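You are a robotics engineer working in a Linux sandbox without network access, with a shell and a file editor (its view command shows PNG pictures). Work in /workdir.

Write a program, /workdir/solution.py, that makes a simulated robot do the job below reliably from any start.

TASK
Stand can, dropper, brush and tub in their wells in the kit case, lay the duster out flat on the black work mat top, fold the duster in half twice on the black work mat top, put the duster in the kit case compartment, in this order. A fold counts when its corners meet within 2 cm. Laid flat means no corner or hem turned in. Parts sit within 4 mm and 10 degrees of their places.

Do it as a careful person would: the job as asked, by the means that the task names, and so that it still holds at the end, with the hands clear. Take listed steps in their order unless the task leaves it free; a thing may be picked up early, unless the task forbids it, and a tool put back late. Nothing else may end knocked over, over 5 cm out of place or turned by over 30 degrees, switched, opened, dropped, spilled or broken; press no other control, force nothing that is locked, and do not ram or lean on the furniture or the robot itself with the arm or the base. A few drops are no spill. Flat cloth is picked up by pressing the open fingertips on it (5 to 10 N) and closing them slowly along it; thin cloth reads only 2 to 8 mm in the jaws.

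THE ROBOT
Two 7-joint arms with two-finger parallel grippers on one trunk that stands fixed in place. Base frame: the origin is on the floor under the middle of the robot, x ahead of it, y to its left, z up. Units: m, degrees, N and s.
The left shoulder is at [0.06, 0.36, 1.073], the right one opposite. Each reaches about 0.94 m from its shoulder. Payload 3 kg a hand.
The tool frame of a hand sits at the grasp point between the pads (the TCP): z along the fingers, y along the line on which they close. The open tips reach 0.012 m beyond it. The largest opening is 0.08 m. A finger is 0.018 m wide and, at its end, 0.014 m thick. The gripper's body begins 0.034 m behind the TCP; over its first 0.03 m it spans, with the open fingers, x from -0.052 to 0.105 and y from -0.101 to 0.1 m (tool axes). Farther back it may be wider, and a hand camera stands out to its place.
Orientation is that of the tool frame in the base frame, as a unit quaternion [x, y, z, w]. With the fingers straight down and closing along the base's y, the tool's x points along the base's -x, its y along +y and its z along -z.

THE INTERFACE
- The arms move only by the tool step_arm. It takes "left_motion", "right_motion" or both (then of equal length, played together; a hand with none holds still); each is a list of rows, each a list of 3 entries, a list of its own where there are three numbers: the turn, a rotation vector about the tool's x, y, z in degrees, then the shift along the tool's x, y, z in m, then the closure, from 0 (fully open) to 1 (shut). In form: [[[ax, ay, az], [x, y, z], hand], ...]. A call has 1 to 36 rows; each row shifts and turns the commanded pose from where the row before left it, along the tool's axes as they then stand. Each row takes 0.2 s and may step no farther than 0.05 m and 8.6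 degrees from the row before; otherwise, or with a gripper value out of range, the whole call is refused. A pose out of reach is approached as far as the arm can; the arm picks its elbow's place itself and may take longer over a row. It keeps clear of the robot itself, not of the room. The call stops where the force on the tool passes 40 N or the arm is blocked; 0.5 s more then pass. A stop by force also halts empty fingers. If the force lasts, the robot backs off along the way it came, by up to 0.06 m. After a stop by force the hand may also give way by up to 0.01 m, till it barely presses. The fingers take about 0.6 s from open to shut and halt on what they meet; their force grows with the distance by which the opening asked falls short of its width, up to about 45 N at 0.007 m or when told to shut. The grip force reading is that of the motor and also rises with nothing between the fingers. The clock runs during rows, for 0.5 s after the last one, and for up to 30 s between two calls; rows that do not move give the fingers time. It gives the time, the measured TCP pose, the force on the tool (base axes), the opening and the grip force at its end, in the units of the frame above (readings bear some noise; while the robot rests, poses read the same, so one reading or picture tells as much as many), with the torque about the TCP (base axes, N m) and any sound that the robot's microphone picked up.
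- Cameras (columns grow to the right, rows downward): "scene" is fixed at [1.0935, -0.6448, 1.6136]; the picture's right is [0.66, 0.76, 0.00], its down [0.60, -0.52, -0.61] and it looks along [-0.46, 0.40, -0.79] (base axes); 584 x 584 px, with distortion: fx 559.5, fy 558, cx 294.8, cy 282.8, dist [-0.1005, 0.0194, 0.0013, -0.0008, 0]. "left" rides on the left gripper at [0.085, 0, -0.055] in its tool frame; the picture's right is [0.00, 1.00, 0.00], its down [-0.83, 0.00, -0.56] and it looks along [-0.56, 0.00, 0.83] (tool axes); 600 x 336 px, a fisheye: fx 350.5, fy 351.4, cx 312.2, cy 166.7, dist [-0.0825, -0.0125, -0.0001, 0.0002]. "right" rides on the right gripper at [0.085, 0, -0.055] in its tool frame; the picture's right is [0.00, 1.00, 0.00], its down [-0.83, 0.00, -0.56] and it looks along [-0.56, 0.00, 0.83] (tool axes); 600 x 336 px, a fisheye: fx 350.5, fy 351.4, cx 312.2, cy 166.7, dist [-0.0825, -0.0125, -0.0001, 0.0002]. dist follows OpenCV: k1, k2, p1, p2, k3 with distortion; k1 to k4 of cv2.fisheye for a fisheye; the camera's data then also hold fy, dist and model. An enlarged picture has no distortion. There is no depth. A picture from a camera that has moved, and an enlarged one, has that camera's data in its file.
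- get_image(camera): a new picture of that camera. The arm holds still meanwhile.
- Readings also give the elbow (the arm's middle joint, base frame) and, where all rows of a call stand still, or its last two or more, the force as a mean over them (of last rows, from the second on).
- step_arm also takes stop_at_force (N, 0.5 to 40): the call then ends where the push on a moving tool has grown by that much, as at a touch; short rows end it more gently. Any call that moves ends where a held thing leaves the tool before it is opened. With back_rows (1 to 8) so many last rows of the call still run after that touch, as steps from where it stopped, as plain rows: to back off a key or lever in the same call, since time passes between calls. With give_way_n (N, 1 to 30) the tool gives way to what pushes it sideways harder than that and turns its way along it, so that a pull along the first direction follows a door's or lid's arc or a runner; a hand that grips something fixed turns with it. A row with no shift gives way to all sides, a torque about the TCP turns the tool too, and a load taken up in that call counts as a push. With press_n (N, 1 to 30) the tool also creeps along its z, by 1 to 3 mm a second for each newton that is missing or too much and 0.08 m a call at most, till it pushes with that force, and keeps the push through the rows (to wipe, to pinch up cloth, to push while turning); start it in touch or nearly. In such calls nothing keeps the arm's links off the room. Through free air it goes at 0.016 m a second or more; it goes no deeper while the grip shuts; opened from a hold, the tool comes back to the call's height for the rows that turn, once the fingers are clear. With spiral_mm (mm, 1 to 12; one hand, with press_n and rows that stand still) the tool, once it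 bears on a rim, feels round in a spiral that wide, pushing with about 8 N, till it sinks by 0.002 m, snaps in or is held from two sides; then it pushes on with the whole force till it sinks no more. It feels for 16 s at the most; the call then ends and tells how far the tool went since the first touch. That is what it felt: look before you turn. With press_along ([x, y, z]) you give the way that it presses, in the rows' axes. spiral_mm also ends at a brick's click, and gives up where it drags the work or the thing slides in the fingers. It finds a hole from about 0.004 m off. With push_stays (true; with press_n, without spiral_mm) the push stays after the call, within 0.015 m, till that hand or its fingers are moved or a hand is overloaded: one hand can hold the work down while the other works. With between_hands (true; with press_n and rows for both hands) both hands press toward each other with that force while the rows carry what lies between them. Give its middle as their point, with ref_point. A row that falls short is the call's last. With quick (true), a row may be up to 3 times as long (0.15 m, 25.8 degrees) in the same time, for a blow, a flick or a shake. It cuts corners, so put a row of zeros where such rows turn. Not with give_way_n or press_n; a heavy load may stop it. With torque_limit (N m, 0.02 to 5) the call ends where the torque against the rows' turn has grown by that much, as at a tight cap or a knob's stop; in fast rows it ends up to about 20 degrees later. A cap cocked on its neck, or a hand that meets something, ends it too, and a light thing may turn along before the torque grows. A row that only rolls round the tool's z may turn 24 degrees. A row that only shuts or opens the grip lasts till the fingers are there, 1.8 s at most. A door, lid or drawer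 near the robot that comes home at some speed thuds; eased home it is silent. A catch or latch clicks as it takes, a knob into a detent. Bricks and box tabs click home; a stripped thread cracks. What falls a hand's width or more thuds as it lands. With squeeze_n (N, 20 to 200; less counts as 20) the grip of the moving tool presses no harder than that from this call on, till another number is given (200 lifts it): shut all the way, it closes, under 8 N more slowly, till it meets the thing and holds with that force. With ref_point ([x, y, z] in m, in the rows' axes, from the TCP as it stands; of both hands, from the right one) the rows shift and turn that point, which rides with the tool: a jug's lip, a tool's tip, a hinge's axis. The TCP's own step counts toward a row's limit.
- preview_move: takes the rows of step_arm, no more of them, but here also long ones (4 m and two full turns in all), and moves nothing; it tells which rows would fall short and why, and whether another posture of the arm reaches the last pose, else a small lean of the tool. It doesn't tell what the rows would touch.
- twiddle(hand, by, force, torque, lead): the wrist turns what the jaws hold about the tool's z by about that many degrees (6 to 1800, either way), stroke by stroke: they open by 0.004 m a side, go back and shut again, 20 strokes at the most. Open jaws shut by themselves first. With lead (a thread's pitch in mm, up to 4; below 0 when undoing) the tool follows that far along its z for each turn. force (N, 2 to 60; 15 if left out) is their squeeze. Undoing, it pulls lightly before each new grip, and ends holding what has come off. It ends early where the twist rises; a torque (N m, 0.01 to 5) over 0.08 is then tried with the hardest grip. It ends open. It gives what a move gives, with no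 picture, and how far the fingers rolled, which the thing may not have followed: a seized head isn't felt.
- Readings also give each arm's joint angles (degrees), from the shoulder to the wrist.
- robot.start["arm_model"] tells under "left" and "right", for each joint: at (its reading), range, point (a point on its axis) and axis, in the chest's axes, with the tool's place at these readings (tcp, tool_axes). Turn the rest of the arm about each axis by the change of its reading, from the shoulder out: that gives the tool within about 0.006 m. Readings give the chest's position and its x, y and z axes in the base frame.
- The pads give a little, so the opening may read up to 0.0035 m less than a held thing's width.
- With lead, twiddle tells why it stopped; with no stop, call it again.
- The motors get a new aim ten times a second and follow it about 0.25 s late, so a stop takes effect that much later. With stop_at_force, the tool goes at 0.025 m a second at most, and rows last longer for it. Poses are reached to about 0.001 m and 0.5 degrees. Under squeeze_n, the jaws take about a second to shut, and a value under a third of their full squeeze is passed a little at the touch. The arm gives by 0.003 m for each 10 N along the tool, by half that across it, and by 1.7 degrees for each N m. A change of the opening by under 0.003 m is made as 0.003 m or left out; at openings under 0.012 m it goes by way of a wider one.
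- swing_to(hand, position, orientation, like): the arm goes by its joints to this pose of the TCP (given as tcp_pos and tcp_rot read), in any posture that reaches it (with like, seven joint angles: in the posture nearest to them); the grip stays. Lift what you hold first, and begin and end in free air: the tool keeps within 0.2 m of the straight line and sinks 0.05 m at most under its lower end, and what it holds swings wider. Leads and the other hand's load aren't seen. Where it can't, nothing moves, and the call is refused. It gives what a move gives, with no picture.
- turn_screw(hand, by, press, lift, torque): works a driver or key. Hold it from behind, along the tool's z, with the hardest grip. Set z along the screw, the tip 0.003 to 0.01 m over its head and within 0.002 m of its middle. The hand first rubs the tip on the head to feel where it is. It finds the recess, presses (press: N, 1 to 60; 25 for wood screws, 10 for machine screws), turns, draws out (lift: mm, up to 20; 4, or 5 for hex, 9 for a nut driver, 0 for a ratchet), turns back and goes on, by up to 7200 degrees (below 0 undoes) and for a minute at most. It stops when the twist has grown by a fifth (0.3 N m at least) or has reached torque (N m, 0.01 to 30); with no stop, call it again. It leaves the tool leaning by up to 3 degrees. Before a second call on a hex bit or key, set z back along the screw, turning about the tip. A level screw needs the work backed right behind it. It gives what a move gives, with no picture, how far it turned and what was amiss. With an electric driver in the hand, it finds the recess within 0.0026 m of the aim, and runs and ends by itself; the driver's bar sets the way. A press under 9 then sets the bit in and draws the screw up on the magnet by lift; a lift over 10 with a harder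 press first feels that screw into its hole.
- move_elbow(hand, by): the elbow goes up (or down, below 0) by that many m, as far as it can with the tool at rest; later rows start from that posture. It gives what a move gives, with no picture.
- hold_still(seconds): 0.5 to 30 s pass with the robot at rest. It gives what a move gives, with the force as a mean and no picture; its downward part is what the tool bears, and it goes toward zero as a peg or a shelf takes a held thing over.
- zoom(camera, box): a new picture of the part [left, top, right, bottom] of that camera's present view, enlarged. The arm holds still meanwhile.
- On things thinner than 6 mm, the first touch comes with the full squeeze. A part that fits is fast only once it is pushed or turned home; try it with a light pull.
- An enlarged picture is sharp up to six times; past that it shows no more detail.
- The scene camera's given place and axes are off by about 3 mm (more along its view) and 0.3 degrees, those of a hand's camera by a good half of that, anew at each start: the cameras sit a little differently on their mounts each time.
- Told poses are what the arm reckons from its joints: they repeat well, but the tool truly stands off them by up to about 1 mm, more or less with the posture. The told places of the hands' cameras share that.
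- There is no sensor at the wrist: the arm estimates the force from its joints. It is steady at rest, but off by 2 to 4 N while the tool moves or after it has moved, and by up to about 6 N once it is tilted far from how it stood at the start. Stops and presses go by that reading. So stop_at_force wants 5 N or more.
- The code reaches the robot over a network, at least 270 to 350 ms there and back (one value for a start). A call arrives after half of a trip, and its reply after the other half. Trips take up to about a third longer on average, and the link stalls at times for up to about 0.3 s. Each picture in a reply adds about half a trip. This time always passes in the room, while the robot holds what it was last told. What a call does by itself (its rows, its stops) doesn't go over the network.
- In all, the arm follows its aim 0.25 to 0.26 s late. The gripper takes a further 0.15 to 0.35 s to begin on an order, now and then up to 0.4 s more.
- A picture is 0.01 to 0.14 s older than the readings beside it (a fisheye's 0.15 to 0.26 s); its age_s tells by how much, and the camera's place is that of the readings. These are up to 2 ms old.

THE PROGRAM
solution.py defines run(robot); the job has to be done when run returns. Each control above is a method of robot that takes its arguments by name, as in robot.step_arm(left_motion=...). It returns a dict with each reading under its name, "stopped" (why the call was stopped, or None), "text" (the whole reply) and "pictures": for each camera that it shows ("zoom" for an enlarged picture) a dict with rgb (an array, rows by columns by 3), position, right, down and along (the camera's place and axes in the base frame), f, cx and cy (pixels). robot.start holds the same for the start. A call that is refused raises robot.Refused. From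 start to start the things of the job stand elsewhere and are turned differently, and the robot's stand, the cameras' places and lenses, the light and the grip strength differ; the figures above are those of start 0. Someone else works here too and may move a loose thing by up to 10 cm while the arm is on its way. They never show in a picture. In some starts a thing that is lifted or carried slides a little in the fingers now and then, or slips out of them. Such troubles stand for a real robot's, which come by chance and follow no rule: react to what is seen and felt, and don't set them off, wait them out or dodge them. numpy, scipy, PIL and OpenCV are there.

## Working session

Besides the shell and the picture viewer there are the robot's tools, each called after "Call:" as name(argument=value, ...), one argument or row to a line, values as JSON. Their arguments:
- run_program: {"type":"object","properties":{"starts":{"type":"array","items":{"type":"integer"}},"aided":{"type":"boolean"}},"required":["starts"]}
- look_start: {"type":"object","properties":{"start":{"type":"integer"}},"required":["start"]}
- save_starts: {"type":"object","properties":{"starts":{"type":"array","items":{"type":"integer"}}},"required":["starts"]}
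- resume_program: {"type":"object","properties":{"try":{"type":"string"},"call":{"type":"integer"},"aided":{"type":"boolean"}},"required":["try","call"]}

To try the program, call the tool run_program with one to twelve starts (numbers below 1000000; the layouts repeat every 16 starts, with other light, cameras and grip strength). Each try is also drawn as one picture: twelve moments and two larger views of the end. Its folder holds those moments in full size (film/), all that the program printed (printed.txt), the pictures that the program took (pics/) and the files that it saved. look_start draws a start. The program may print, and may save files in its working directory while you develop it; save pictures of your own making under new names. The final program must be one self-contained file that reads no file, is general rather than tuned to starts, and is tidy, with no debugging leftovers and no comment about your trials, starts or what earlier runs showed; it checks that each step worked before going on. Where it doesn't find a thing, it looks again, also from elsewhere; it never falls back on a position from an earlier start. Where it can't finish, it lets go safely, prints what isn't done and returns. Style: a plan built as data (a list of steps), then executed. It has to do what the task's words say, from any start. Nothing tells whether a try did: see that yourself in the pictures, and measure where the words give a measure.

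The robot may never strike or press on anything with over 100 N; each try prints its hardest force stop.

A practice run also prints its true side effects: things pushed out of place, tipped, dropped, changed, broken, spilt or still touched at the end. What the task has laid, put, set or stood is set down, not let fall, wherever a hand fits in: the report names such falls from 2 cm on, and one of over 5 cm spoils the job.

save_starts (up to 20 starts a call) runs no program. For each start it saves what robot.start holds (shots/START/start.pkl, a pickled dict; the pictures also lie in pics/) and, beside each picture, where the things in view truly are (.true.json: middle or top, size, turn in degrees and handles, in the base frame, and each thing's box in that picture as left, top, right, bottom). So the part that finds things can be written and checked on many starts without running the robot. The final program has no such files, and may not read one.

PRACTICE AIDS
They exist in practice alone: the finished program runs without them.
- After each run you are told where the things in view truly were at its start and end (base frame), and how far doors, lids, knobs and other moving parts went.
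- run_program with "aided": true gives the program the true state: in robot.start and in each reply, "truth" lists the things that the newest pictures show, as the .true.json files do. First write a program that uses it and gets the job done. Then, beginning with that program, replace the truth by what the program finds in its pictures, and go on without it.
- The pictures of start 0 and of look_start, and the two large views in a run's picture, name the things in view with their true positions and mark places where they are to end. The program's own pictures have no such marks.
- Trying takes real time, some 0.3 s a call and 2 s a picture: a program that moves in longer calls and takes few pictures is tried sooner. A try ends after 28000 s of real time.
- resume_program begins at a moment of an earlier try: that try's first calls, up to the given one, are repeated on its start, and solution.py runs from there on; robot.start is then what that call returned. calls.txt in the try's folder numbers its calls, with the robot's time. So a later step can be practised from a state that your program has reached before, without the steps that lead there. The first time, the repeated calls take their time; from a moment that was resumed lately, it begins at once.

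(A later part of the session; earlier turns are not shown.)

```bash
cd /workdir && cat dev/x_f2.py dev/x_f3.py dev/x_g1.py | cut -c1-240; for d in runs/02[0-9]_* runs/03[4-6]*; do [ -f $d/printed.txt ] && echo "$(basename $d): $(cat $d/printed.txt | tr '\n' ';' | cut -c1-250)"; done | tail -32
```

```text
import json
def rec(**k): log('REC', json.dumps(k, default=lambda v: np.round(v, 5).tolist()))
def to_strip(b, D):
    o = find_duster(View(b.eyes.first['scene']), np.array([0.8,-0.2,0]), 0.7, 0.003)
    log('===== dish'); D.look(o.middle); dus('dish'); D.lift_from_dish(); D.lay_away()
    for k in range(4):
        log('===== pass 2'); D.look(); dus('away')
        try: D.lay_toward(); break
        except Trouble as e:
            log('TROUBLE', e); say(D, 'retry', str(e)[-40:])
            if max(b.arms.pose[h].at[2] for h in D.hands.held) > 0.8: raise
            D.hands.smooth_out({'left': heading(180), 'right': heading(180)}); K['lap'] += 0.004
    o = D.look(); own = dus('flat'); C = by_place(own); D.order = order = [int(np.argmin(np.linalg.norm(own-c, axis=1))) for c in C]
    D.pull_taut(); o = D.look(); dus('taut'); D.notes.clear()
    F = np.array([-heading(FOLD_HEADING), heading(FOLD_HEADING-90)]).T
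    log('===== fold 1'); D.fold_once(); o = D.look(); C = dus('fold1')[order]; rec(stage='f1', tag='done', C=C, Q=o.corners(FOLD_HEADING+180))
    say(D, 'f1', mm((C[3]-C[0])@F), mm((C[2]-C[1])@F))
def fold2(b, D, V):
    H, A = D.hands, b.arms
    def note(tag, cams=('right',), toward=None, show=True):
        for c in cams: b.eyes.look(c)
        C = dus(tag)[D.order]; rec(stage='f2', tag=tag, C=C, **{h: A.pose[h].at for h in SHOULDERS}, w=[A.width(h) for h in SHOULDERS])
        F = np.array([-np.cross(toward, UP), -toward]).T; X = (C - A.pose['right'].at)@F
        if show: print(' ', tag, mm(X), maxd(C) if tag != 'lift' else '')
    for k in range(3):
        log('===== fold 2')
        corners = D.outline.corners(FOLD_HEADING + 180); toward = unit(corners[2] - corners[3]); across = np.cross(toward, UP)
        middle = (corners[2] + corners[3]) / 2 + across * 0.066 - toward*V['bias']
        H.pinch({hand: nip(hand, middle + side * half * across, bearing(toward), bearing(across) - 90 - side * 90, V['gap'], -side * 22 * across[:2], TOUCH_Z + 0.001)
                 for hand, side, half in zip(SHOULDERS, (1, -1), K['half'])}, force=7)
        say(D, 'pinch'); note('lift', ('left', 'right'), toward)
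        if all(0.0026 < A.width(h) < 0.006 for h in SHOULDERS) or k == 2: break
        H.press({h: [A.pose[h].opened(w) for w in [0, 0, *np.linspace(0.01, V['gap'], 11), V['gap']]] for h in SHOULDERS}, 6); H.held = {}; H.rise(SHOULDERS)
        A.move({'left': [A.pose['left'].shifted(0.08 * across)]})
        c = D.look().corners(FOLD_HEADING + 180); C = dus('undone')[D.order]
        slack = max(DUSTER_SIDE - np.linalg.norm(c[2]-c[3]), DUSTER_SIDE - np.linalg.norm(c[0]-c[1]), 0)
        print('  undone', mm(slack), mm((C-C.mean(0))@np.array([-across, -toward]).T))
        H.tug({h: nip(h, e - s*0.014*toward, bearing(toward)+90, 90*s, 0) for h, e, s in (('left', (c[0]+c[3])/2, -1), ('right', (c[1]+c[2])/2, 1))}, {'left': -toward*(slack/2+0.003), 'right': toward*(slack/2+0.003)})
        D.look(); C = dus('tugged')[D.order]; print('  tugged', mm((C-C.mean(0))@np.array([-across, -toward]).T))
    L = (DUSTER_SIDE - V['gap']) / 2 + 0.005
    H.held = {h: H.held[h].shifted(s*V['spread']*across) for h, s in (('left', 1), ('right', -1))}
    turn = -10; t2 = heading(bearing(toward) + turn); end = np.r_[middle[:2], 0.765] - 0.03*across + t2*0.09
    ST = dict(A=[(L+0.029, L+0.025), (L+0.027, L), (0.62*L+0.019, 0.7*L), (0.27*L+0.019, 0.37*L), (0.015, 0.08*L), (0, 0)],
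              B=[(L+0.075, L+0.02), (L+0.04, L-0.022), (L-0.01, L-0.022), (0.52*L, 0.5*L), (0.012, 0.08*L), (0, 0)],
              C=[(L+0.075, L+0.02), (L+0.05, L-0.005), (0.65*L, 0.55*L), (0.012, 0.08*L), (0, 0)])
    for n, (name, trail) in enumerate(V['drapes']):
        way = drawn_in([H.placed(end - t2*back, end[2] + up, turn, -trail*t2) for back, up in ST[name]])
        if n == 0: H.hang(L)
        else: H.carry([H.placed(end - t2*0.05, end[2] + 0.07, turn, -trail*t2), H.placed(end - t2*0.09, end[2] + L + 0.03, turn, -trail*t2)])
        H.carry(way[:1])
        if n == 0: note('hang', toward=t2)
        H.carry(way[1:], 0.018); note(f'{name}{trail}', toward=t2)
    H.release(t2, 0.04, 0.015); A.move({'left': [A.pose['left'].shifted(0.08 * across)]})
    o = D.look(); C = dus('fold2')[D.order]; rec(stage='f2', tag='done', C=C, Q=o.corners())
    print('  done', mm((C-C.mean(0))@np.array([-np.cross(t2, UP), -t2]).T), maxd(C), round(o.share, 3))
def run(robot):
    b = Bench(Spy(robot)); D = Duster(b); watch(D); fresh(b)
    try:
        dr = [('B', 10), ('C', 10), ('B', 20), ('A', 10)]
        V = dict(gap=float(RNG.choice([0.056, 0.064])), bias=0.0, spread=float(RNG.choice([0, 0.0015])), drapes=[dr[i] for i in RNG.permutation(4)])
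        print(V['gap'], V['spread'])
        b.travel('right', PARKED['right']); to_strip(b, D); fold2(b, D, V)
    except Exception as e:
        log(traceback.format_exc()); say(D, 'FAIL', repr(e)[:150])

def trials(b, D, n):
    H, A = D.hands, b.arms; Q = D.outline.corners(FOLD_HEADING + 180); C0 = dus('strip')[D.order]
    t0 = unit((C0[2]+C0[1]-C0[3]-C0[0])*[1,1,0]); closed0 = ((Q[0]+Q[1])/2 - C0.mean(0)) @ np.array([np.cross(t0, UP), t0]).T
    print('closed', mm(closed0)); k0 = RNG.integers(4)
    for k in range(n):
        mode, gap = [('A', 0.056), ('B', 0.056), ('A', 0.068), ('B', 0.068)][(k + k0) % 4]
        log('===== trial', k); C = dus('before')[D.order]; toward = unit((C[2]+C[1]-C[3]-C[0])*[1,1,0]); across = np.cross(toward, UP); F = np.array([-across, -toward]).T
        off = RNG.uniform(-0.003, 0.003, 2); m = C.mean(0)
        at = {'left': m + (closed0[0]-0.010)*across + (closed0[1]-off[0])*toward, 'right': m + 0.013*across - off[1]*toward}
        N = {h: nip(h, at[h], bearing(toward), bearing(across) - 90 - side * 90, gap, -side * 22 * across[:2], TOUCH_Z + 0.001) for h, side in (('left', 1), ('right', -1))}
        if k == 0: H.hover(N)
        else: A.play({h: [p.shifted(0.012*UP)] for h, p in N.items()})
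        A.play({h: [p] for h, p in N.items()}, step=0.006, stop_at_force=7)
        G = {h: A.pose[h].opened(gap) for h in N}; stop = 0.016 if mode == 'B' else 0.008
        H.press({h: [p.opened(w) for w in [gap]*4 + [*np.linspace(gap, stop, int((gap-stop)/0.0045)+1)[1:]] + ([0,0,0] if mode == 'A' else [stop, stop])] for h, p in G.items()}, 7)
        w0 = wg(b, N)
        def free(hs): A.play({h: [G[h].raised_to(N[h].at[2] + 0.003).opened(w) for w in (0.016, 0.016, 0.016, 0.011, 0.006, 0, 0, 0)] for h in hs})
        if mode == 'B': free(list(N))
        elif max(A.width(h) for h in N) > 0.0055: free([h for h in N if A.width(h) > 0.0055])
        w1 = wg(b, N); G = {h: A.pose[h].opened(0) for h in N}
        A.play({h: [G[h].raised_to(0.818)] for h in N}, step=0.02); b.eyes.look('left'); b.eyes.look('right'); C1 = dus('lift')[D.order]
        rec(stage='f2', tag='lift', C=C1, C0=C, mode=mode, gap=gap, off=off, **{h: A.pose[h].at for h in N}, w=[A.width(h) for h in N])
        print(mode, int(gap*1e3), mm(off), w0 if mode == 'A' else '', w1 if w1 != w0 else '', mm((C-m)@F), mm((C1-m)@F))
        A.play({h: [G[h].raised_to(N[h].at[2])] for h in N}, step=0.02)
        H.press({h: [A.pose[h].opened(w) for w in [0, 0, *np.linspace(0.01, gap+0.003, 9), gap+0.003]] for h in N}, 6)
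        A.play({h: [A.pose[h].shifted(0.016*UP)] for h in N}); b.eyes.look('right')
def run(robot):
    b = Bench(Spy(robot)); D = Duster(b); watch(D); fresh(b)
    try:
        b.travel('right', PARKED['right']); to_strip(b, D); trials(b, D, 6)
    except Exception as e:
        log(traceback.format_exc()); say(D, 'FAIL', repr(e)[:150])
def run(robot):
    b, D = resumed(robot, STRIP); A = b.arms; H = D.hands; STATE['order'] = [3, 2, 1, 0]
    corners = D.outline.corners(FOLD_HEADING + 180)
    closed, opened = corners[:2].mean(0), corners[2:].mean(0)
    toward = unit(corners[2] - corners[3]); across = np.cross(toward, UP)
    def leaning(hand, point, lean, side):
        return nip(hand, point, bearing(toward), bearing(across) - 90 - 90 * side, V.get('gap', STRIP_GAP), -side * lean * across[:2], TOUCH_Z + 0.001, leeway=0)
    def both(il, ll, ir, lr): return {'left': leaning('left', closed - il * across, ll, 1), 'right': leaning('right', opened + ir * across, lr, -1)}
    def show(tag):
        for c in SHOULDERS: b.eyes.look(c)
        C = own(); t = unit(np.cross(UP, A.pose['left'].at - A.pose['right'].at)); a = np.cross(t, UP)
        if tag == 'lift': print(tag, mm((C - A.pose['right'].at) @ t), mm((C - A.pose['right'].at) @ a), [round(A.width(h) * 1e3, 1) for h in SHOULDERS], end=' ')
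        else: print(tag, mm((C - C[3]) @ t), mm((C - C[3]) @ a), maxd(C), end=' ')
    if V.get('probe'):
        H.hover({h: p.shifted(0.03 * UP) for h, p in both(0, 24, 0, 24).items()})
        def ok(P):
            W = A.between({h: [p] for h, p in P.items()}, 0.1, 20)
            r = A.robot.preview_move(**{h+'_motion': A.rows(h, w) for h, w in W.items()}); t = ' '.join(str(v) for k, v in r.items() if 'fall short' in k)
            return '.' if not t else 'c' if 'other arm' in t or 'meet' in t else 'r' if 'reach' in t else '?'
        print(round(np.linalg.norm(closed - opened), 3), *[f"{ll}/{ir}:" + ''.join(ok(both(0.01, ll, ir / 1000, lr)) for lr in (14, 10, 7, 4, 0)) for ll in (25, 15) for ir in (9, 13, 17, 21)])
    H.pinch(both(*V['nips']), thickest=0.0055, leeway=0)
    length, turn = (DUSTER_SIDE - V.get('gap', STRIP_GAP)) / 2 + 0.005, -10
    toward = heading(bearing(toward) + turn)
    if V.get('early'): H.lift(0.008); H.grip_anew(SHOULDERS)
    H.lift(0.04); show('lift'); H.lift(length + 0.03)
    H.drape(trailing_drape(length), end=D.on_mat(-0.06, -0.09, 0.765), toward=toward, turn=turn, trail=20); show('end')
025_start24: FAIL Trouble('stopped in row 6 (right hand): the held thing left the tool; the commanded pose is now the measured one');
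025_start4: 0 0.995 [251. 260. 267. 258.] [3. 4.] [ 96. 125.] 0.756;FAIL Trouble('the duster is not in the right hand');
025_start8: FAIL Trouble('the duster is not in the right hand');
026_start4: 0.04 0.01 0 2.6@17 1.9@12|2.6@16 1.9@12|2.6@17 1.9@12|2.6@17 1.9@12 260 [86. 98.];FAIL Trouble('stopped in row 2 (left hand): the arm was blocked (arm near the other arm); the commanded pose is now the measured one');
026_start8: 0.04 0.01 1 2.5@31 0.0@16|2.2@44 0.0@34|2.2@44 0.0@34 265 [ 82. 102.];FAIL Trouble('stopped in row 8 (left hand): the arm was blocked (arm near the other arm); the commanded pose is now the measured one');
027_start4: 0.04 0.018 2.2@24 1.9@9|2.2@23 1.9@24|2.2@24 1.7@24 262 [ 91. 116.];0.05 0.018 2.9@18 2.9@16|2.9@24 2.4@24|2.9@24 2.4@24 262 [ 89. 116.];0.05 0.01 2.6@18 2.4@10|2.4@24 1.9@24|2.4@24 1.9@24 259 [ 88. 123.];0.04 0.026 2.6@16 1.9@24|2.4@24 1.9@24|2.4@24
027_start8: 0.05 0.018 2.2@38 2.2@28|2.2@44 2.0@44|2.2@44 2.0@44 266 [94. 99.];0.05 0.01 2.5@40 1.8@34|2.2@44 0.0@31|2.2@45 0.0@32 263 [84. 98.];0.04 0.026 2.2@37 2.0@32|2.0@44 2.0@44|2.0@44 2.0@44 255 [ 87. 115.];0.04 0.018 2.2@36 2.0@43|2.2@44 2.2@7|2.2@44 2.2
028_start1: trouble tub w 5 (right hand): the held thing left the tool;trouble tub there is no room to take the tub;trouble tub there is no room to take the tub;trouble tub there is no room to take the tub;trouble tub there is no room to take the tub;trouble tub
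028_start13: parts ok;retry the duster is not in the right hand 8.3@17/2.5@21 2.5@17/0.0@19;flat 0.984 [261,264,265,254] [80. 96.] 2.5@23/9.0@23;f1 [-22,20] [6,14] 0.523 2.5@18/2.2@19;f2 [[2,-1],[0,-13],[-10,-8],[9,22]] 36 0.266 3.2@23/2.2@14;end [[-9,12],[23,-12
028_start2: trouble tub  10 (right hand): the held thing left the tool;parts ok;FAIL AttributeError("'NoneType' object has no attribute 'middle'");
028_start6: trouble brush  13 (right hand): the held thing left the tool;trouble brush the brush is not to be seen;trouble brush the case is not to be seen;trouble brush the case is not to be seen;trouble brush the case is not to be seen;trouble brush the case i
028_start8: parts ok;flat 1.0 [264,270,269,267] [91. 97.] 2.5@18/2.2@44 2.2@45/2.2@41;f1 [8,4] [4,0] 0.512 2.2@42/2.0@44;f2 [[51,85],[-32,54],[-25,-67],[6,-71]] 171 0.32 2.0@44/2.0@36;end [[26,67],[55,63],[-28,-64],[-52,-66]] 173 0.315 0.786 2.5@17;
028_start9: parts ok;flat 1.002 [267,265,265,254] [ 94. 102.] 2.5@24/2.3@24 2.5@24/2.3@24;FAIL Trouble('the left arm fell short') 2.3@24/2.3@16;
029_start8: 0.06 13 0.5 [30,-42,-39,16] 3.7@43;0.04 7 0.3 [7,-17,-15,-15] 0.0@24;0.06 7 0.7 [9,-27,-25,13] 8.3@44;0.04 13 0.5 [13,-20,-15,10] 4.0@44;0.06 13 0.3 [19,-31,-25,-11] 3.0@44;0.04 7 0.7 [-1,-16,-10,-1] 3.5@33;0.06 7 0.5 [21,-37,-37,20] 5.5@44;0.04 13 0
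034_start20: {'f2': 7, 'sweep2': 0.02, 'lean2': (22, 22)};flat [262,269,267,267] [260,268,265,265] 2.3@31/2.2@37 2.3@37/2.2@37;taut 0.998 [270,271,266,265] [-143,147] [131,-112];f1 [5,4] [4,3] 0.5 2.3@38/2.2@37;f2 [[-17,19],[11,9],[7,-38],[0,10]] 62 0.272 3.6@38/
034_start24: {'f2': 11, 'sweep2': 0.0, 'lean2': (22, 22)};flat [269,268,266,263] [267,267,264,262] 2.2@39/2.2@31 2.4@25/2.4@24;taut 0.993 [270,270,266,264] [-148,147] [124,-114];f1 [5,1] [2,2] 0.499 2.2@29/2.1@39;f2 [[-4,2],[-2,2],[6,-7],[0,3]] 14 0.253 3.7@39/4.
034_start36: {'f2': 11, 'sweep2': 0.02, 'lean2': (25, 17)};flat [267,268,267,264] [263,264,265,260] 2.2@39/2.2@30 2.5@25/2.2@39;taut 0.981 [270,269,266,265] [-147,149] [123,-114];f1 [9,1] [2,1] 0.489 2.2@29/2.2@31;FAIL Trouble('the right arm fell short') 2.8@31/4
034_start4: {'f2': 11, 'sweep2': 0.0, 'lean2': (22, 22)};flat [268,268,265,262] [266,266,263,262] 8.4@17/2.4@18 2.6@17/2.4@16;taut 0.991 [270,269,264,264] [-139,149] [121,-122];f1 [7,1] [0,0] 0.499 2.4@14/2.4@16;FAIL Trouble('the left arm fell short') 8.4@24/5.3
034_start40: {'f2': 11, 'sweep2': 0.02, 'lean2': (22, 22)};flat [264,269,266,264] [262,267,264,264] 2.4@24/2.4@26 2.4@22/2.4@29;taut 0.988 [270,270,266,264] [-138,147] [125,-123];f1 [3,2] [2,2] 0.498 2.4@32/2.1@26;FAIL Trouble('the left arm fell short') 4.5@32/8.
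034_start8: {'f2': 11, 'sweep2': 0.0, 'lean2': (25, 17)};flat [262,271,266,267] [261,269,265,265] 2.0@42/2.2@35 2.5@30/2.2@35;taut 0.997 [270,270,266,265] [-146,146] [127,-113];f1 [7,2] [1,4] 0.498 2.2@37/2.0@44;f2 [[-5,9],[6,21],[-2,-41],[1,11]] 63 0.257 3.0@44
035_start20: 0.064 0.0;f1 [-28,15] [4,15] 1.8@30/2.2@28;pinch 8.8@38/9.5@35;  lift [[0,125],[25,-105],[27,-87],[-31,137]] ;  undone 6 [[5,125],[7,-141],[11,-124],[-23,140]];  tugged [[6,126],[7,-143],[10,-125],[-22,142]];pinch 7.6@28/3.2@37;  lift [[1,122],[27,-1
035_start24: 0.064 0.0;f1 [9,0] [0,1] 2.2@30/2.1@36;pinch 3.4@39/3.7@39;  lift [[2,106],[9,-106],[10,-104],[12,108]] ;  hang [[-1,18],[2,-1],[7,-10],[17,28]] 40;  B20 [[3,115],[4,110],[8,106],[16,112]] 14;  C10 [[4,111],[5,106],[9,100],[17,111]] 13;  A10 [[3,113]
035_start36: 0.056 0.0015;f1 [7,1] [1,1] 2.5@26/2.2@21;pinch 3.1@39/4.5@13;  lift [[9,106],[19,-104],[21,-103],[16,109]] ;  hang [[0,18],[14,-6],[14,-16],[16,20]] 38;  A10 [[1,114],[14,106],[18,97],[13,113]] 24;  B10 [[4,114],[16,107],[17,101],[17,113]] 19;  C10 
035_start4: 0.056 0.0015;f1 [5,0] [2,2] 2.4@24/2.2@24;pinch 8.4@17/4.6@24;  lift [[11,108],[23,-102],[25,-100],[15,107]] ;  undone 8 [[-4,133],[1,-133],[3,-132],[0,132]];  tugged [[-3,134],[2,-133],[3,-133],[-1,132]];pinch 2.6@16/5.8@3;  lift [[9,104],[13,-107],
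035_start40: 0.056 0.0;f1 [3,0] [2,2] 2.4@32/2.1@33;pinch 6.3@21/8.7@32;  lift [[5,114],[15,-114],[18,-112],[12,109]] ;  undone 11 [[-2,135],[-1,-133],[2,-132],[2,130]];  tugged [[-3,136],[-1,-133],[1,-135],[3,132]];pinch 7.5@20/9.0@32;  lift [[4,118],[12,-111],[
035_start8: 0.056 0.0;f1 [-23,19] [5,12] 2.0@43/2.0@41;pinch 3.0@44/2.0@36;  lift [[-1,114],[6,-114],[3,-100],[-30,122]] ;  undone 13 [[12,122],[3,-135],[1,-122],[-16,135]];  tugged [[10,125],[3,-138],[0,-127],[-13,140]];pinch 3.2@42/3.0@35;  lift [[8,104],[11,-
036_start20: f1 [8,3] [1,3] 2.3@33/2.2@27;closed [128,3];A 56 [-3,-2] 3.4@34/7.0@4 3.4@34/4.9@36 [[-4,134],[-1,-136],[1,-134],[4,136]] [[0,74],[-1,-82],[0,-79],[7,76]];B 56 [-3,0]  3.1@37/10.3@32 [[-2,83],[1,-85],[-1,-85],[2,87]] [[-10,50],[-4,-34],[-2,-34],[-4,5
036_start24: f1 [7,1] [1,0] 2.2@36/2.1@34;closed [127,3];A 56 [0,-1] 3.2@39/8.9@4 3.2@38/4.0@39 [[-3,134],[0,-135],[0,-135],[3,135]] [[2,73],[10,-74],[12,-73],[6,79]];B 56 [2,2]  3.4@39/8.1@33 [[-1,105],[1,-109],[-1,-112],[1,116]] [[-7,78],[-8,-68],[-8,-72],[0,80
036_start36: f1 [6,2] [5,3] 2.2@26/2.2@29;closed [126,2];B 56 [-1,-3]  3.1@39/9.0@39 [[-3,134],[-3,-136],[3,-133],[3,135]] [[0,88],[-10,-86],[1,-78],[4,87]];A 68 [1,3] 3.6@39/9.5@37 3.6@39/4.5@39 [[-1,107],[-7,-112],[7,-104],[1,109]] [[-6,60],[-3,-77],[8,-68],[-4
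036_start4: f1 [8,2] [2,2] 2.4@24/2.2@24;closed [127,2];A 68 [-2,0] 4.3@16/5.5@22  [[-4,134],[-1,-136],[1,-134],[4,136]] [[-2,78],[-2,-80],[1,-78],[3,80]];B 68 [-1,-3]  4.3@24/6.7@6 [[-2,81],[-2,-83],[2,-81],[2,84]] [[-18,46],[-12,-20],[-8,-22],[-15,53]];A 56 [1
036_start40: f1 [2,3] [4,4] 2.4@23/2.1@26;closed [126,2];A 56 [-2,0] 8.4@4/3.9@32 3.3@32/3.9@32 [[-1,133],[-2,-137],[2,-133],[1,136]] [[0,78],[0,-77],[3,-75],[3,79]];B 56 [-2,-3]  3.6@32/4.2@32 [[0,104],[-1,-107],[1,-109],[0,112]] [[5,61],[-10,-67],[-6,-66],[5,69
036_start8: f1 [6,-1] [2,2] 2.2@34/2.2@29;closed [123,1];B 68 [1,2]  4.5@8/8.5@44 [[-3,135],[-1,-135],[1,-133],[3,133]] [[-7,85],[-3,-73],[-1,-72],[-2,82]];A 56 [2,2] 7.5@35/7.7@6 8.5@21/6.0@12 [[2,96],[0,-100],[0,-102],[-2,106]] [[11,43],[-6,-64],[-7,-65],[12,5
```

```bash
cd /workdir && ls && wc -l src/*.py && cat src/50_cloth.py
```

```text
dev
pics
runs
shots
solution.py
src
start0
   76 src/00_head.py
   70 src/10_view.py
  289 src/20_find.py
   60 src/25_outline.py
  214 src/30_arms.py
  453 src/40_parts.py
  196 src/50_cloth.py
  236 src/60_duster.py
   60 src/80_plan.py
 1654 total


# ---------------------------------------------------------------- handling cloth

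GAP = 0.04              # the width of cloth that a pinch gathers
TOUCH_Z = 0.7575        # the TCP's height with the fingertips on cloth that lies on the mat
YAWS = {"left": (-250, 90), "right": (-130, 200)}
LEEWAY = 60             # the degrees by which a hand may lean to reach farther
NOWHERE = dict.fromkeys(SHOULDERS, np.zeros(3))


def in_reach(hand, pose, leeway=LEEWAY, level=np.zeros(3)):
    """The pose leaned away from the shoulder, about its fingertips, till the arm reaches it; `level` stays level."""
    tips = pose.at + 0.012 * pose.pointing
    away = tips - SHOULDERS[hand]
    away = unit((away - away @ level * level)[:2])
    for extra in range(0, leeway + 1, 2):
        leaned = replace(pose, lean=np.add(pose.lean[:2], extra * away))
        leaned = replace(leaned, at=tips - 0.012 * leaned.pointing)
        if reach_left(hand, leaned) >= 0.012:
            break
    return leaned


def drawn_in(way, leeway=LEEWAY):
    """A list of {hand: pose}, moved toward the robot as far as the arms need."""
    for by in np.arange(0, 0.08, 0.004):
        moved = [{hand: pose.shifted(by * heading(160)) for hand, pose in poses.items()} for poses in way]
        if min(reach_left(hand, in_reach(hand, pose, leeway)) for poses in moved for hand, pose in poses.items()) >= 0.006:
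            break
    return moved


def nip(hand, point, across, yaw, gap=GAP, lean=(0.0, 0.0), z=TOUCH_Z, leeway=LEEWAY):
    """The pose with the open fingertips on the cloth round a point, closing along a heading, at about that yaw."""
    yaw = min((y for y in across + 90 + 180 * np.arange(-4, 4) if YAWS[hand][0] < y < YAWS[hand][1]),
              key=lambda y: abs(y - yaw))
    pose = Pose(np.r_[point[:2], z - 0.012], yaw, lean, gap)
    pose = in_reach(hand, pose.shifted(-0.012 * pose.pointing), leeway, heading(across) * (gap > 0))
    return pose.shifted(0.009 * abs(pose.turn.as_matrix()[2, 0]) * UP)


def steep_drape(length, drag):
    """Stations (how far before its end, how far above) of a way that sets hanging cloth down on its lower edge."""
    arc = ((length + 0.014, length + 0.022), (length + 0.012, length), (0.62 * length + 0.004, 0.7 * length),
           (0.27 * length + 0.004, 0.37 * length), (0, 0.08 * length), (-drag, 0))
    return [(back + drag, up) for back, up in arc]


def trailing_drape(length):
    """Stations of a way that first trails the lower edges over the mat, so that none of several layers tucks in."""
    return [(length + 0.075, length + 0.02), (length + 0.04, length - 0.022), (length - 0.01, length - 0.022),
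            (0.52 * length, 0.5 * length), (0.012, 0.08 * length), (0, 0)]


def parted(poses, by):
    """Poses of one hand or both, each moved that far away from the other."""
    middle = np.mean([pose.at for pose in poses.values()], 0)
    return {hand: pose.shifted(by * unit((pose.at - middle) * [1, 1, 0])) for hand, pose in poses.items()}


class Hands:
    """Pinches, drapes and lets go of cloth with one hand or both."""

    def __init__(self, arms):
        self.arms = arms
        self.nips = {}          # how each hand was to be set on the cloth
        self.outward = NOWHERE  # the side of the finger that slid, where only one did
        self.held = {}          # the pose at which each hand pinched
        self.leeway = LEEWAY
        self.misses = 0         # pinches that have failed in a row

    def go(self, poses, step=0.025):
        """Lead the hands through a list of {hand: pose}."""
        self.arms.move({hand: [in_reach(hand, at[hand], self.leeway) for at in poses] for hand in poses[0]}, step)

    def hover(self, nips):
        """Bring the open hands over their nips, each from its own side."""
        now = self.arms.pose
        self.go([{hand: now[hand].raised_to(max(now[hand].at[2], TRAVEL_Z)) for hand in nips},
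                 {hand: in_reach(hand, pose.raised_to(TRAVEL_Z)) for hand, pose in parted(nips, 0.04).items()},
                 {hand: pose.shifted(0.06 * UP) for hand, pose in parted(nips, 0.008).items()},
                 {hand: pose.shifted(0.022 * UP) for hand, pose in nips.items()}], step=0.045)

    def press(self, ways, force):
        """Follow poses with the fingertips pressed down."""
        down = unit(sum(self.arms.pose[hand].turn.inv().apply(-UP) for hand in ways))
        self.arms.play(ways, press_n=force, press_along=down.tolist())

    def touch(self, nips, leeway=LEEWAY):
        """Set the fingertips down on the cloth; returns the poses reached."""
        self.leeway = leeway
        self.hover(nips)
        self.arms.play({hand: [pose] for hand, pose in nips.items()}, step=0.006, stop_at_force=7)
        return {hand: self.arms.pose[hand].opened(pose.opening) for hand, pose in nips.items()}

    def rise(self, hands):
        now = {hand: self.arms.pose[hand] for hand in hands}
        self.arms.play({hand: [parted(now, apart)[hand].shifted(rise * UP) for rise, apart in ((0.02, 0.002), (0.1, 0.025))]
                        for hand in hands})

    def tug(self, nips, ways):
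        """Draw the cloth over the mat under the shut fingertips."""
        self.press({hand: [pose.shifted(ways[hand] * share) for share in (0, 0, 0, 0, *np.linspace(0.125, 1, 8))]
                    for hand, pose in self.touch(nips).items()}, 4)
        self.rise(nips)

    def pinch(self, nips, outward=NOWHERE, thickest=FULL_OPENING, leeway=LEEWAY):
        """Press the fingertips on the cloth and close them slowly; with `outward`, only the outer finger slides."""
        arms = self.arms
        self.held, self.nips, self.outward = self.touch(nips, leeway), nips, outward
        steps = int(max(pose.opening - 0.008 for pose in nips.values()) / 0.0045)
        self.press({hand: [pose.opened(w).shifted(outward[hand] * (w - pose.opening) / 2)
                           for w in [pose.opening] * 4 + [*np.linspace(pose.opening, 0.008, steps + 1)[1:], 0, 0, 0]]
                    for hand, pose in self.held.items()}, 7)
        for _ in range(4):
            ways = {hand: way for hand in nips if (way := self.regrip(hand, thickest))}
            if ways:
                arms.play(ways)
        self.held = {hand: arms.pose[hand].opened(0) for hand in nips}
        for hand in nips:
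            if not self.holds(hand) or arms.width(hand) > thickest:
                self.misses += 1
                raise Trouble(f"the {hand} hand has pinched {1000 * arms.width(hand):.1f} mm of cloth")
        self.misses = 0

    def regrip(self, hand, thickest):
        """The poses that grip anew where the jaws have halted on a bunch and so hold loosely; else none."""
        pose, width = self.arms.pose[hand], self.arms.width(hand)
        if width > thickest:
            eased = pose.raised_to(self.nips[hand].at[2] + 0.003)
            return [eased.opened(w) for w in (0.016, 0.016, 0.016, 0.011, 0.006, 0, 0, 0)]
        if self.arms.reply[hand + "_gripper_force"] < 11:
            return [pose.opened(w) for w in [max(width + 0.002, 0.005)] * 3 + [0] * 5]
        return []

    def grip_anew(self, hands):
        """Ease the jaws round cloth that rests on the mat, so that no layer stays caught on a fingertip."""
        self.arms.move({hand: [self.arms.pose[hand].opened(w) for w in [0.009] * 3 + [0] * 4] for hand in hands})

    def holds(self, hand):
        return self.arms.width(hand) > 0.001

    def check_hold(self):
        for hand in self.held:
            if not self.holds(hand):
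                raise Trouble(f"the duster is not in the {hand} hand")

    def middle(self):
        return np.mean([pose.at for pose in self.held.values()], 0)

    def placed(self, point, z, turn=0.0, lean=np.zeros(3)):
        """The holding hands, as far apart as they pinched, with their middle at a point and a height."""
        about = Rotation.from_euler("z", turn, degrees=True)
        return {hand: Pose(np.r_[point[:2], z] + about.apply((pose.at - self.middle()) * [1, 1, 0]), pose.yaw + turn,
                           (about.apply([*pose.lean[:2], 0]) + lean)[:2]) for hand, pose in self.held.items()}

    def carry(self, poses, step=0.025):
        self.go(poses, step)
        self.check_hold()

    def lift(self, *rises):
        start = self.middle()
        self.carry([self.placed(start, start[2] + rise) for rise in rises])

    def drape(self, stations, end, toward, turn, trail=0.0, step=0.018):
        """Lay hanging cloth down along a direction, with the fingers trailing by some degrees, up to an end point."""
        way = drawn_in([self.placed(end - toward * back, end[2] + up, turn, -trail * toward) for back, up in stations],
                       self.leeway)
        self.carry(way[:1])
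        self.carry(way[1:], step)

    def release(self, outward=np.zeros(3), opening=0.03, sweep=0.0):
        """Open and rise; with `outward`, only the outer finger moves, and then the inner one sweeps the loop over."""
        ways = {}
        for hand in self.held:
            way = [self.arms.pose[hand].opened(w).shifted(outward * w / 2)
                   for w in opening * np.array([0.25, 0.5, 0.75, 1, 1, 1])]
            ways[hand] = way + [way[-1].shifted(share * sweep * outward + rise * UP)
                                for share, rise in ((0.5, 0.006), (1, 0.012), (1, 0.03), (1, 0.1))]
        self.held = {}
        self.arms.play(ways)

    def unpinch(self, outward):
        """Let go by undoing the pinch: the fingertips stroke the gathered cloth flat."""
        arms, nips = self.arms, {hand: self.nips[hand] for hand in self.held}
        arms.play({hand: [arms.pose[hand].shifted(-0.008 * outward[hand]).raised_to(pose.at[2])]
                   for hand, pose in nips.items()}, step=0.005)
        ways = {}
        for hand, pose in nips.items():
            widest = pose.opening + (0.012 if outward[hand].any() else 0.003)
            ways[hand] = [arms.pose[hand].opened(w).shifted(outward[hand] * w / 2)
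                          for w in [0, 0, 0, *np.linspace(0.008, widest, 10), widest]]
        self.press(ways, 4 if any(outward[hand].any() for hand in nips) else 6)
        self.held = {}
        self.rise(nips)
```

```bash
cd /workdir && cat src/60_duster.py src/80_plan.py
```

```text
# ---------------------------------------------------------------- spreading, folding and stowing the duster

RUMPLED, OPEN, FLAT, STRIP, SQUARE, STOWED = range(6)               # how far the duster has got
ASIDE = Pose(np.array([0.52, 0.25, 1.04]), -90.0, opening=GAP)      # where the left hand waits
FOLD_HEADING = 160      # the first fold is laid down this way, so that both hands reach the second
STRIP_GAP = 0.06        # a pinch of two layers gathers this much
WHOLE, HALF = (0.255, 0.28), (0.108, 0.156)                         # the lengths of a spread and of a folded side


class Duster:
    """Spreads the duster on the mat, folds it and stows it."""

    def __init__(self, bench):
        self.bench, self.arms, self.eyes = bench, bench.arms, bench.eyes
        self.hands = Hands(bench.arms)
        self.outline = None
        self.stage = RUMPLED

    def has_got_to(self, stage):
        return self.stage >= stage

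    def on_mat(self, x, y, z):
        """A point counted from the mat's middle, along the base's axes."""
        return np.r_[self.bench.mat.origin + [x, y], z]

    def margin(self, points):
        """How far inside the mat's edge the outermost of the points lies."""
        return MAT_SIDE / 2 - np.abs(self.bench.mat.from_base(points)).max()

    def looks(self, stage):
        """Whether the outline last seen fits a stage."""
        outline = self.outline
        if stage == STOWED:
            return within(self.bench.case.from_base(outline.rim), CASE_COMPARTMENT, -0.004).all()
        if stage == SQUARE:
            return outline.share < 0.31
        if stage == STRIP:
            return 0.46 < outline.share < 0.56 and outline.has_sides(HALF, (0.24, 0.29))
        if stage == FLAT:
            return (outline.share > 0.97 and outline.has_sides(WHOLE, WHOLE) and outline.bluntest_corner() < 109
                    and self.margin(outline.rim) > -0.006)
        return stage == RUMPLED or outline.share > 0.66 and self.margin(outline.middle) > 0

    def look(self, around, radius=0.2):
        """Look down on a place; tells whether the duster is there, all of it in view."""
        above = {hand: in_reach(hand, pose.raised_to(max(pose.at[2], TRAVEL_Z)))
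                 for hand, pose in parted(self.arms.pose, 0.025).items()}
        aside = ASIDE.shifted([0, max(around[1] + 0.1, 0), 0])
        self.arms.move({"left": [above["left"], above["left"].toward(aside, 0.25), aside],
                        "right": [above["right"], above["right"],
                                  looking_at(around - [0.04, 0, 0], 2.5 * radius, 0, opening=GAP)]}, step=0.048)
        for hand in SHOULDERS:
            self.arms.unwind(hand)
        view = self.eyes.zoom("right", around, radius)
        self.outline = find_duster(view, around, 1.3 * radius)
        return self.outline is not None and view.shows(self.outline.rim, border=4).all()

    def find(self, around=None):
        """Get the duster's outline where it is thought to be; else wherever a view of the whole bench shows it."""
        if around is not None and self.look(around):
            return
        for view in self.bench.overviews():
            rough = self.outline or find_duster(view, np.r_[BENCH_MIDDLE, CLOTH_Z], 0.7, 0.003)
            if rough and (self.look(rough.middle) or self.outline and self.look(self.outline.middle, 0.24)):
                return
            self.outline = None
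        raise Trouble("the duster is not to be seen")

    def judge(self, aim, around=None):
        """Look at the duster, on the mat unless told otherwise, and note how far it has got, up to an aim."""
        self.find(self.on_mat(0, 0, MAT_Z) if around is None else around)
        self.stage = next(filter(self.looks, range(aim, -1, -1)))

    def lift_from_dish(self):
        """Pinch the two near corners, clear of the dish's walls, and lift them till the duster hangs spread."""
        corners = self.outline.corners()
        forward = bearing(corners[2] + corners[3] - corners[0] - corners[1])
        ahead, left = heading(forward), heading(forward + 90)
        wider = 0.008 * min(self.hands.misses, 3)
        depth = (self.outline.rim @ ahead).min() + 0.034 + wider / 2
        self.hands.pinch({hand: nip(hand, corner + ahead * (depth - corner @ ahead) + inset * left, forward, yaw,
                                    gap + wider, (0, 12), 0.762)
                          for hand, corner, inset, yaw, gap in (("left", corners[0], -0.012, -90, 0.026),
                                                                ("right", corners[1], 0.017, 90, GAP))})
        start = self.hands.middle()
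        self.hands.carry([self.hands.placed(start + 0.01 * ahead, start[2] + 0.06)], step=0.02)
        self.hands.held = {hand: Pose(start + [0, side * 0.116, 0], -90 * side) for hand, side in zip(SHOULDERS, (1, -1))}
        self.hands.carry([self.hands.placed(start - [0, 0.05, 0], 1.02)], step=0.035)

    def take_near_corners(self):
        """Pinch the near corners, close to their side edges. Returns the heading faced and how deep the pinches are."""
        corners = self.outline.corners()
        forward = bearing(corners[0] - corners[1]) - 90
        ahead, left = heading(forward), heading(forward + 90)
        nips = {}
        for hand, corner, side in zip(SHOULDERS, corners, (1, -1)):
            edge = (self.outline.beside(corner, -40 * side) - corner) @ left
            point = corner + ahead * (0.010 + 0.004 * (self.hands.misses % 3) + GAP / 2) + left * (edge - side * 0.013)
            nips[hand] = nip(hand, point, forward, -side * 110)
        self.hands.pinch(nips, dict.fromkeys(SHOULDERS, -ahead))
        return forward, (self.hands.middle() - corners[:2].mean(0)) @ ahead

    def lay_away(self, turn=0.0):
        """Drape the hanging duster away from the robot, so that its free edge lies flat on the near side."""
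        stations = ((-0.16, 1.03, 0), (-0.15, 0.995, 0), (-0.06, 0.91, 10), (0.02, 0.845, 20), (0.07, 0.795, 25))
        way = drawn_in([self.hands.placed(self.on_mat(x, 0.01, 0), z, turn, lean * heading(0)) for x, z, lean in stations],
                       leeway=10)
        self.hands.carry(way[:1], step=0.035)
        self.hands.carry(way[1:])
        self.hands.release(opening=GAP)

    def open_out(self):
        """Lift the duster by its near corners, so that the rest falls open, and lay it on the mat."""
        self.find(self.outline and self.outline.middle)
        if self.bench.mat.from_base(self.outline.middle)[1] > MAT_SIDE / 2:
            self.lift_from_dish()
            self.lay_away()
        else:
            forward, _ = self.take_near_corners()
            self.hands.lift(0.04, DUSTER_SIDE)
            self.lay_away(-forward)
        self.judge(OPEN)

    def pull_taut(self):
        """Draw the near corners back and apart, till the sides and the near edge have no slack."""
        corners = self.outline.corners()
        left = unit(corners[0] - corners[1])
        apart = np.clip(DUSTER_SIDE - np.linalg.norm(corners[0] - corners[1]), 0, 0.04) / 2 + 0.002
        back = np.cross(UP, left)
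        nips, ways = {}, {}
        for hand, near, far, side in zip(SHOULDERS, corners, corners[::-1], (1, -1)):
            nips[hand] = nip(hand, near - 0.012 * back - 0.012 * side * left, bearing(back), -90 * side, 0)
            slack = np.clip(DUSTER_SIDE - np.linalg.norm(near - far), 0, 0.04)
            ways[hand] = back * (slack + np.clip(self.margin(near + slack * back) - 0.005, 0, 0.008)) + side * apart * left
        self.hands.tug(nips, ways)

    def lay_flat(self):
        """Take the near corners, drape the duster toward the robot and pull it taut."""
        forward, inset = self.take_near_corners()
        length, toward = DUSTER_SIDE - inset, heading(180)
        self.hands.lift(0.04, length + 0.03)
        self.hands.drape(steep_drape(length, 0.008), self.on_mat(inset - 0.133, 0.012, 0.768), toward, -forward, step=0.022)
        self.hands.unpinch(dict.fromkeys(SHOULDERS, toward))
        self.judge(OPEN)
        for _ in range(2):
            if self.stage < FLAT and self.outline.share > 0.88:
                self.pull_taut()
                self.judge(FLAT)
        if self.stage < FLAT:
            self.stage = RUMPLED        # the far corners fall open when it is lifted next, the near ones the time after

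    def fold_once(self):
        """Pinch both ends of the middle line, lift it till the halves hang together, and drape them."""
        corners = self.outline.corners()
        left, right = (corners[0] + corners[3]) / 2, (corners[1] + corners[2]) / 2
        line = bearing(left - right)
        self.hands.pinch({hand: nip(hand, end + 0.001 * heading(line - 90) - side * 0.02 * heading(line), line + 90, -90 * side)
                          for hand, end, side in zip(SHOULDERS, (left, right), (1, -1))})
        length, toward = (DUSTER_SIDE - GAP) / 2, heading(FOLD_HEADING)
        self.hands.lift(0.04, length + 0.03)
        self.hands.drape(steep_drape(length, 0.012), self.on_mat(-0.045, 0.012, 0.761) + toward * (length - DUSTER_SIDE / 4),
                         toward, FOLD_HEADING - 90 - line, trail=12)
        self.hands.release(toward)
        self.judge(STRIP)

    def bulges(self, hand, toward):
        """Whether the lowest layer has caught on a hand's front finger, and so loops out ahead of it."""
        pose, view = self.arms.pose[hand], self.eyes.look(hand)
        ahead = 0.006 * np.sign(pose.turn.inv().apply(toward)[1])
        below_finger = pose.at + pose.turn.apply([(0.009, ahead, z) for z in np.arange(0.012, 0.03, 0.001)])
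        return view.sample(below_finger, colour_map(view, "yellow")).mean() > 0.08

    def fold_again(self):
        """Fold the strip as the sheet was folded: the left hand at its closed edge, the right at the open one."""
        corners = self.outline.corners(FOLD_HEADING + 180)
        toward = unit(corners[2] - corners[3])
        closed, opened = corners[:2].mean(0), corners[2:].mean(0)
        across = np.cross(toward, UP)

        # The hands lean apart to clear each other; the right one little, so that its fingertips press both layers.
        self.hands.pinch({hand: nip(hand, point, bearing(toward), bearing(across) - 90 - 90 * np.sign(lean), STRIP_GAP,
                                    -lean * across[:2], TOUCH_Z + 0.001, leeway=0)
                          for hand, point, lean in (("left", closed - 0.010 * across, 24.5), ("right", opened + 0.013 * across, -9))},
                         thickest=0.0055, leeway=0)
        self.hands.held["right"] = replace(self.hands.held["right"].shifted(-0.003 * across), lean=18 * across[:2])
        length, turn = (DUSTER_SIDE - STRIP_GAP) / 2 + 0.005, -10
        toward = heading(bearing(toward) + turn)
        drape = partial(self.hands.drape, end=self.on_mat(-0.06, -0.09, 0.765), toward=toward, turn=turn, trail=20)
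        self.hands.lift(0.04, length + 0.03)
        drape(trailing_drape(length))
        for _ in range(2):
            caught = [hand for hand in SHOULDERS if self.bulges(hand, toward)]
            if not caught:
                break
            self.hands.grip_anew(caught)
            drape([(0.04, 0.6 * length), (0.1, length + 0.03), *trailing_drape(length)])
        self.hands.release(toward, 0.04, 0.015)
        self.judge(SQUARE)

    def stow(self):
        """Take the folded duster by its last fold and draw it, its front well clear of the wall, into the compartment."""
        case, rim, middle = self.bench.case, self.outline.rim, self.outline.middle
        corners = self.outline.corners(FOLD_HEADING - 90)
        out, along = heading(bearing(corners[0] - corners[1]) + 90), heading(case.yaw - 90)
        edge = middle + out * ((rim - middle) @ out)[np.abs(np.cross(rim - middle, out)[:, 2]) < 0.012].max()
        gap = 0.025 + 0.006 * self.hands.misses     # a wider pinch would draw the upper half over the lower
        self.hands.pinch({"right": nip("right", edge + (0.006 - gap / 2) * out, bearing(out), -30, gap, -8 * out[:2], TOUCH_Z + 0.002)},
                         {"right": out})
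        turn = (bearing(along) - bearing(out) + 180) % 360 - 180
        x, wall = np.mean(CASE_COMPARTMENT, 0)[0] + 0.004, CASE_OUTLINE[1][1]
        stations = ((0.11, 0.785, 0), (0.07, 0.815, -8), (0.035, 0.835, -12), (-0.02, 0.835, -12), (-0.08, 0.815, -8),
                    (-0.125, 0.785, 0), (-0.158, 0.765, 8))
        reached = case.from_base(edge)[1] - wall
        ahead = [station for station in stations if station[0] < reached] or stations[-1:]
        self.hands.carry([self.hands.placed(self.hands.middle() + 0.02 * out * (reached > 0.06), 0.775)]
                         + [self.hands.placed(case.to_base(x, wall + y, 0), z, turn, lean * along) for y, z, lean in ahead],
                         step=0.011)
        self.hands.release(opening=0.022)
        self.judge(STOWED, case.to_base(x, 0, MAT_Z))

    def recover(self):
        """After a mishap: lay down what the hands still hold, and look how the duster lies."""
        arms, hands = self.arms, self.hands
        arms.read(arms.robot.hold_still(seconds=0.5))
        height = max((arms.pose[hand].at[2] for hand in hands.held), default=0)
        if height > 0.82:
            hands.held = {hand: arms.pose[hand].opened(0) for hand in hands.held if hands.holds(hand)}
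            if hands.held:
                self.lay_away()
        elif height > 0.775:
            hands.release()
        elif hands.held:
            hands.unpinch(hands.outward)
        self.judge(self.stage, self.outline and self.outline.middle)


# ---------------------------------------------------------------- the plan

@dataclass(frozen=True, eq=False)
class Step:
    name: str
    act: Callable           # does the step and looks at the outcome
    done: Callable          # tells, from what was last seen, whether the step is done
    recover: Callable       # makes things safe after the step has failed
    tries: int


def plan(bench):
    parts, duster = Parts(bench), Duster(bench)

    def stow_and_look_over():
        duster.stow()
        parts.check_wells()

    return [
        Step("find the mat and the case", bench.get_bearings, bench.has_bearings, bench.clear_hands, 3),
        *(Step(f"stand the {part.name} in its well", partial(parts.stand, part), partial(parts.is_seated, part),
               parts.recover, 16) for part in PARTS),
        *(Step(name, act, partial(duster.has_got_to, stage), duster.recover, tries) for name, act, stage, tries in (
            ("open the duster out on the mat", duster.open_out, OPEN, 8),
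            ("lay the duster flat", duster.lay_flat, FLAT, 8),
            ("fold the duster once", duster.fold_once, STRIP, 4),
            ("fold the duster again", duster.fold_again, SQUARE, 4),
            ("put the duster in the compartment", stow_and_look_over, STOWED, 4)))]


def execute(steps, mishaps):
    """Do the first step that is not done, again and again, till none is left or one has had all its tries."""
    tried, failed = Counter(), None
    while step := failed or next((step for step in steps if not step.done()), None):
        try:
            if failed:
                failed = None
                step.recover()
            elif tried[step] < step.tries:
                step.act()
                if not step.done():
                    raise Trouble("it does not look right")
                tried[step] += 1
            else:
                return
        except mishaps as mishap:
            print(f"{step.name}: {mishap}")
            tried[step] += 1
            failed = step if tried[step] <= step.tries else None


def run(robot):
    bench = Bench(robot)
    steps = plan(bench)
    execute(steps, (Trouble, robot.Refused))
    bench.clear_hands()
    undone = [step.name for step in steps if not step.done()]
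    print("not done: " + "; ".join(undone) if undone else "all done")
```

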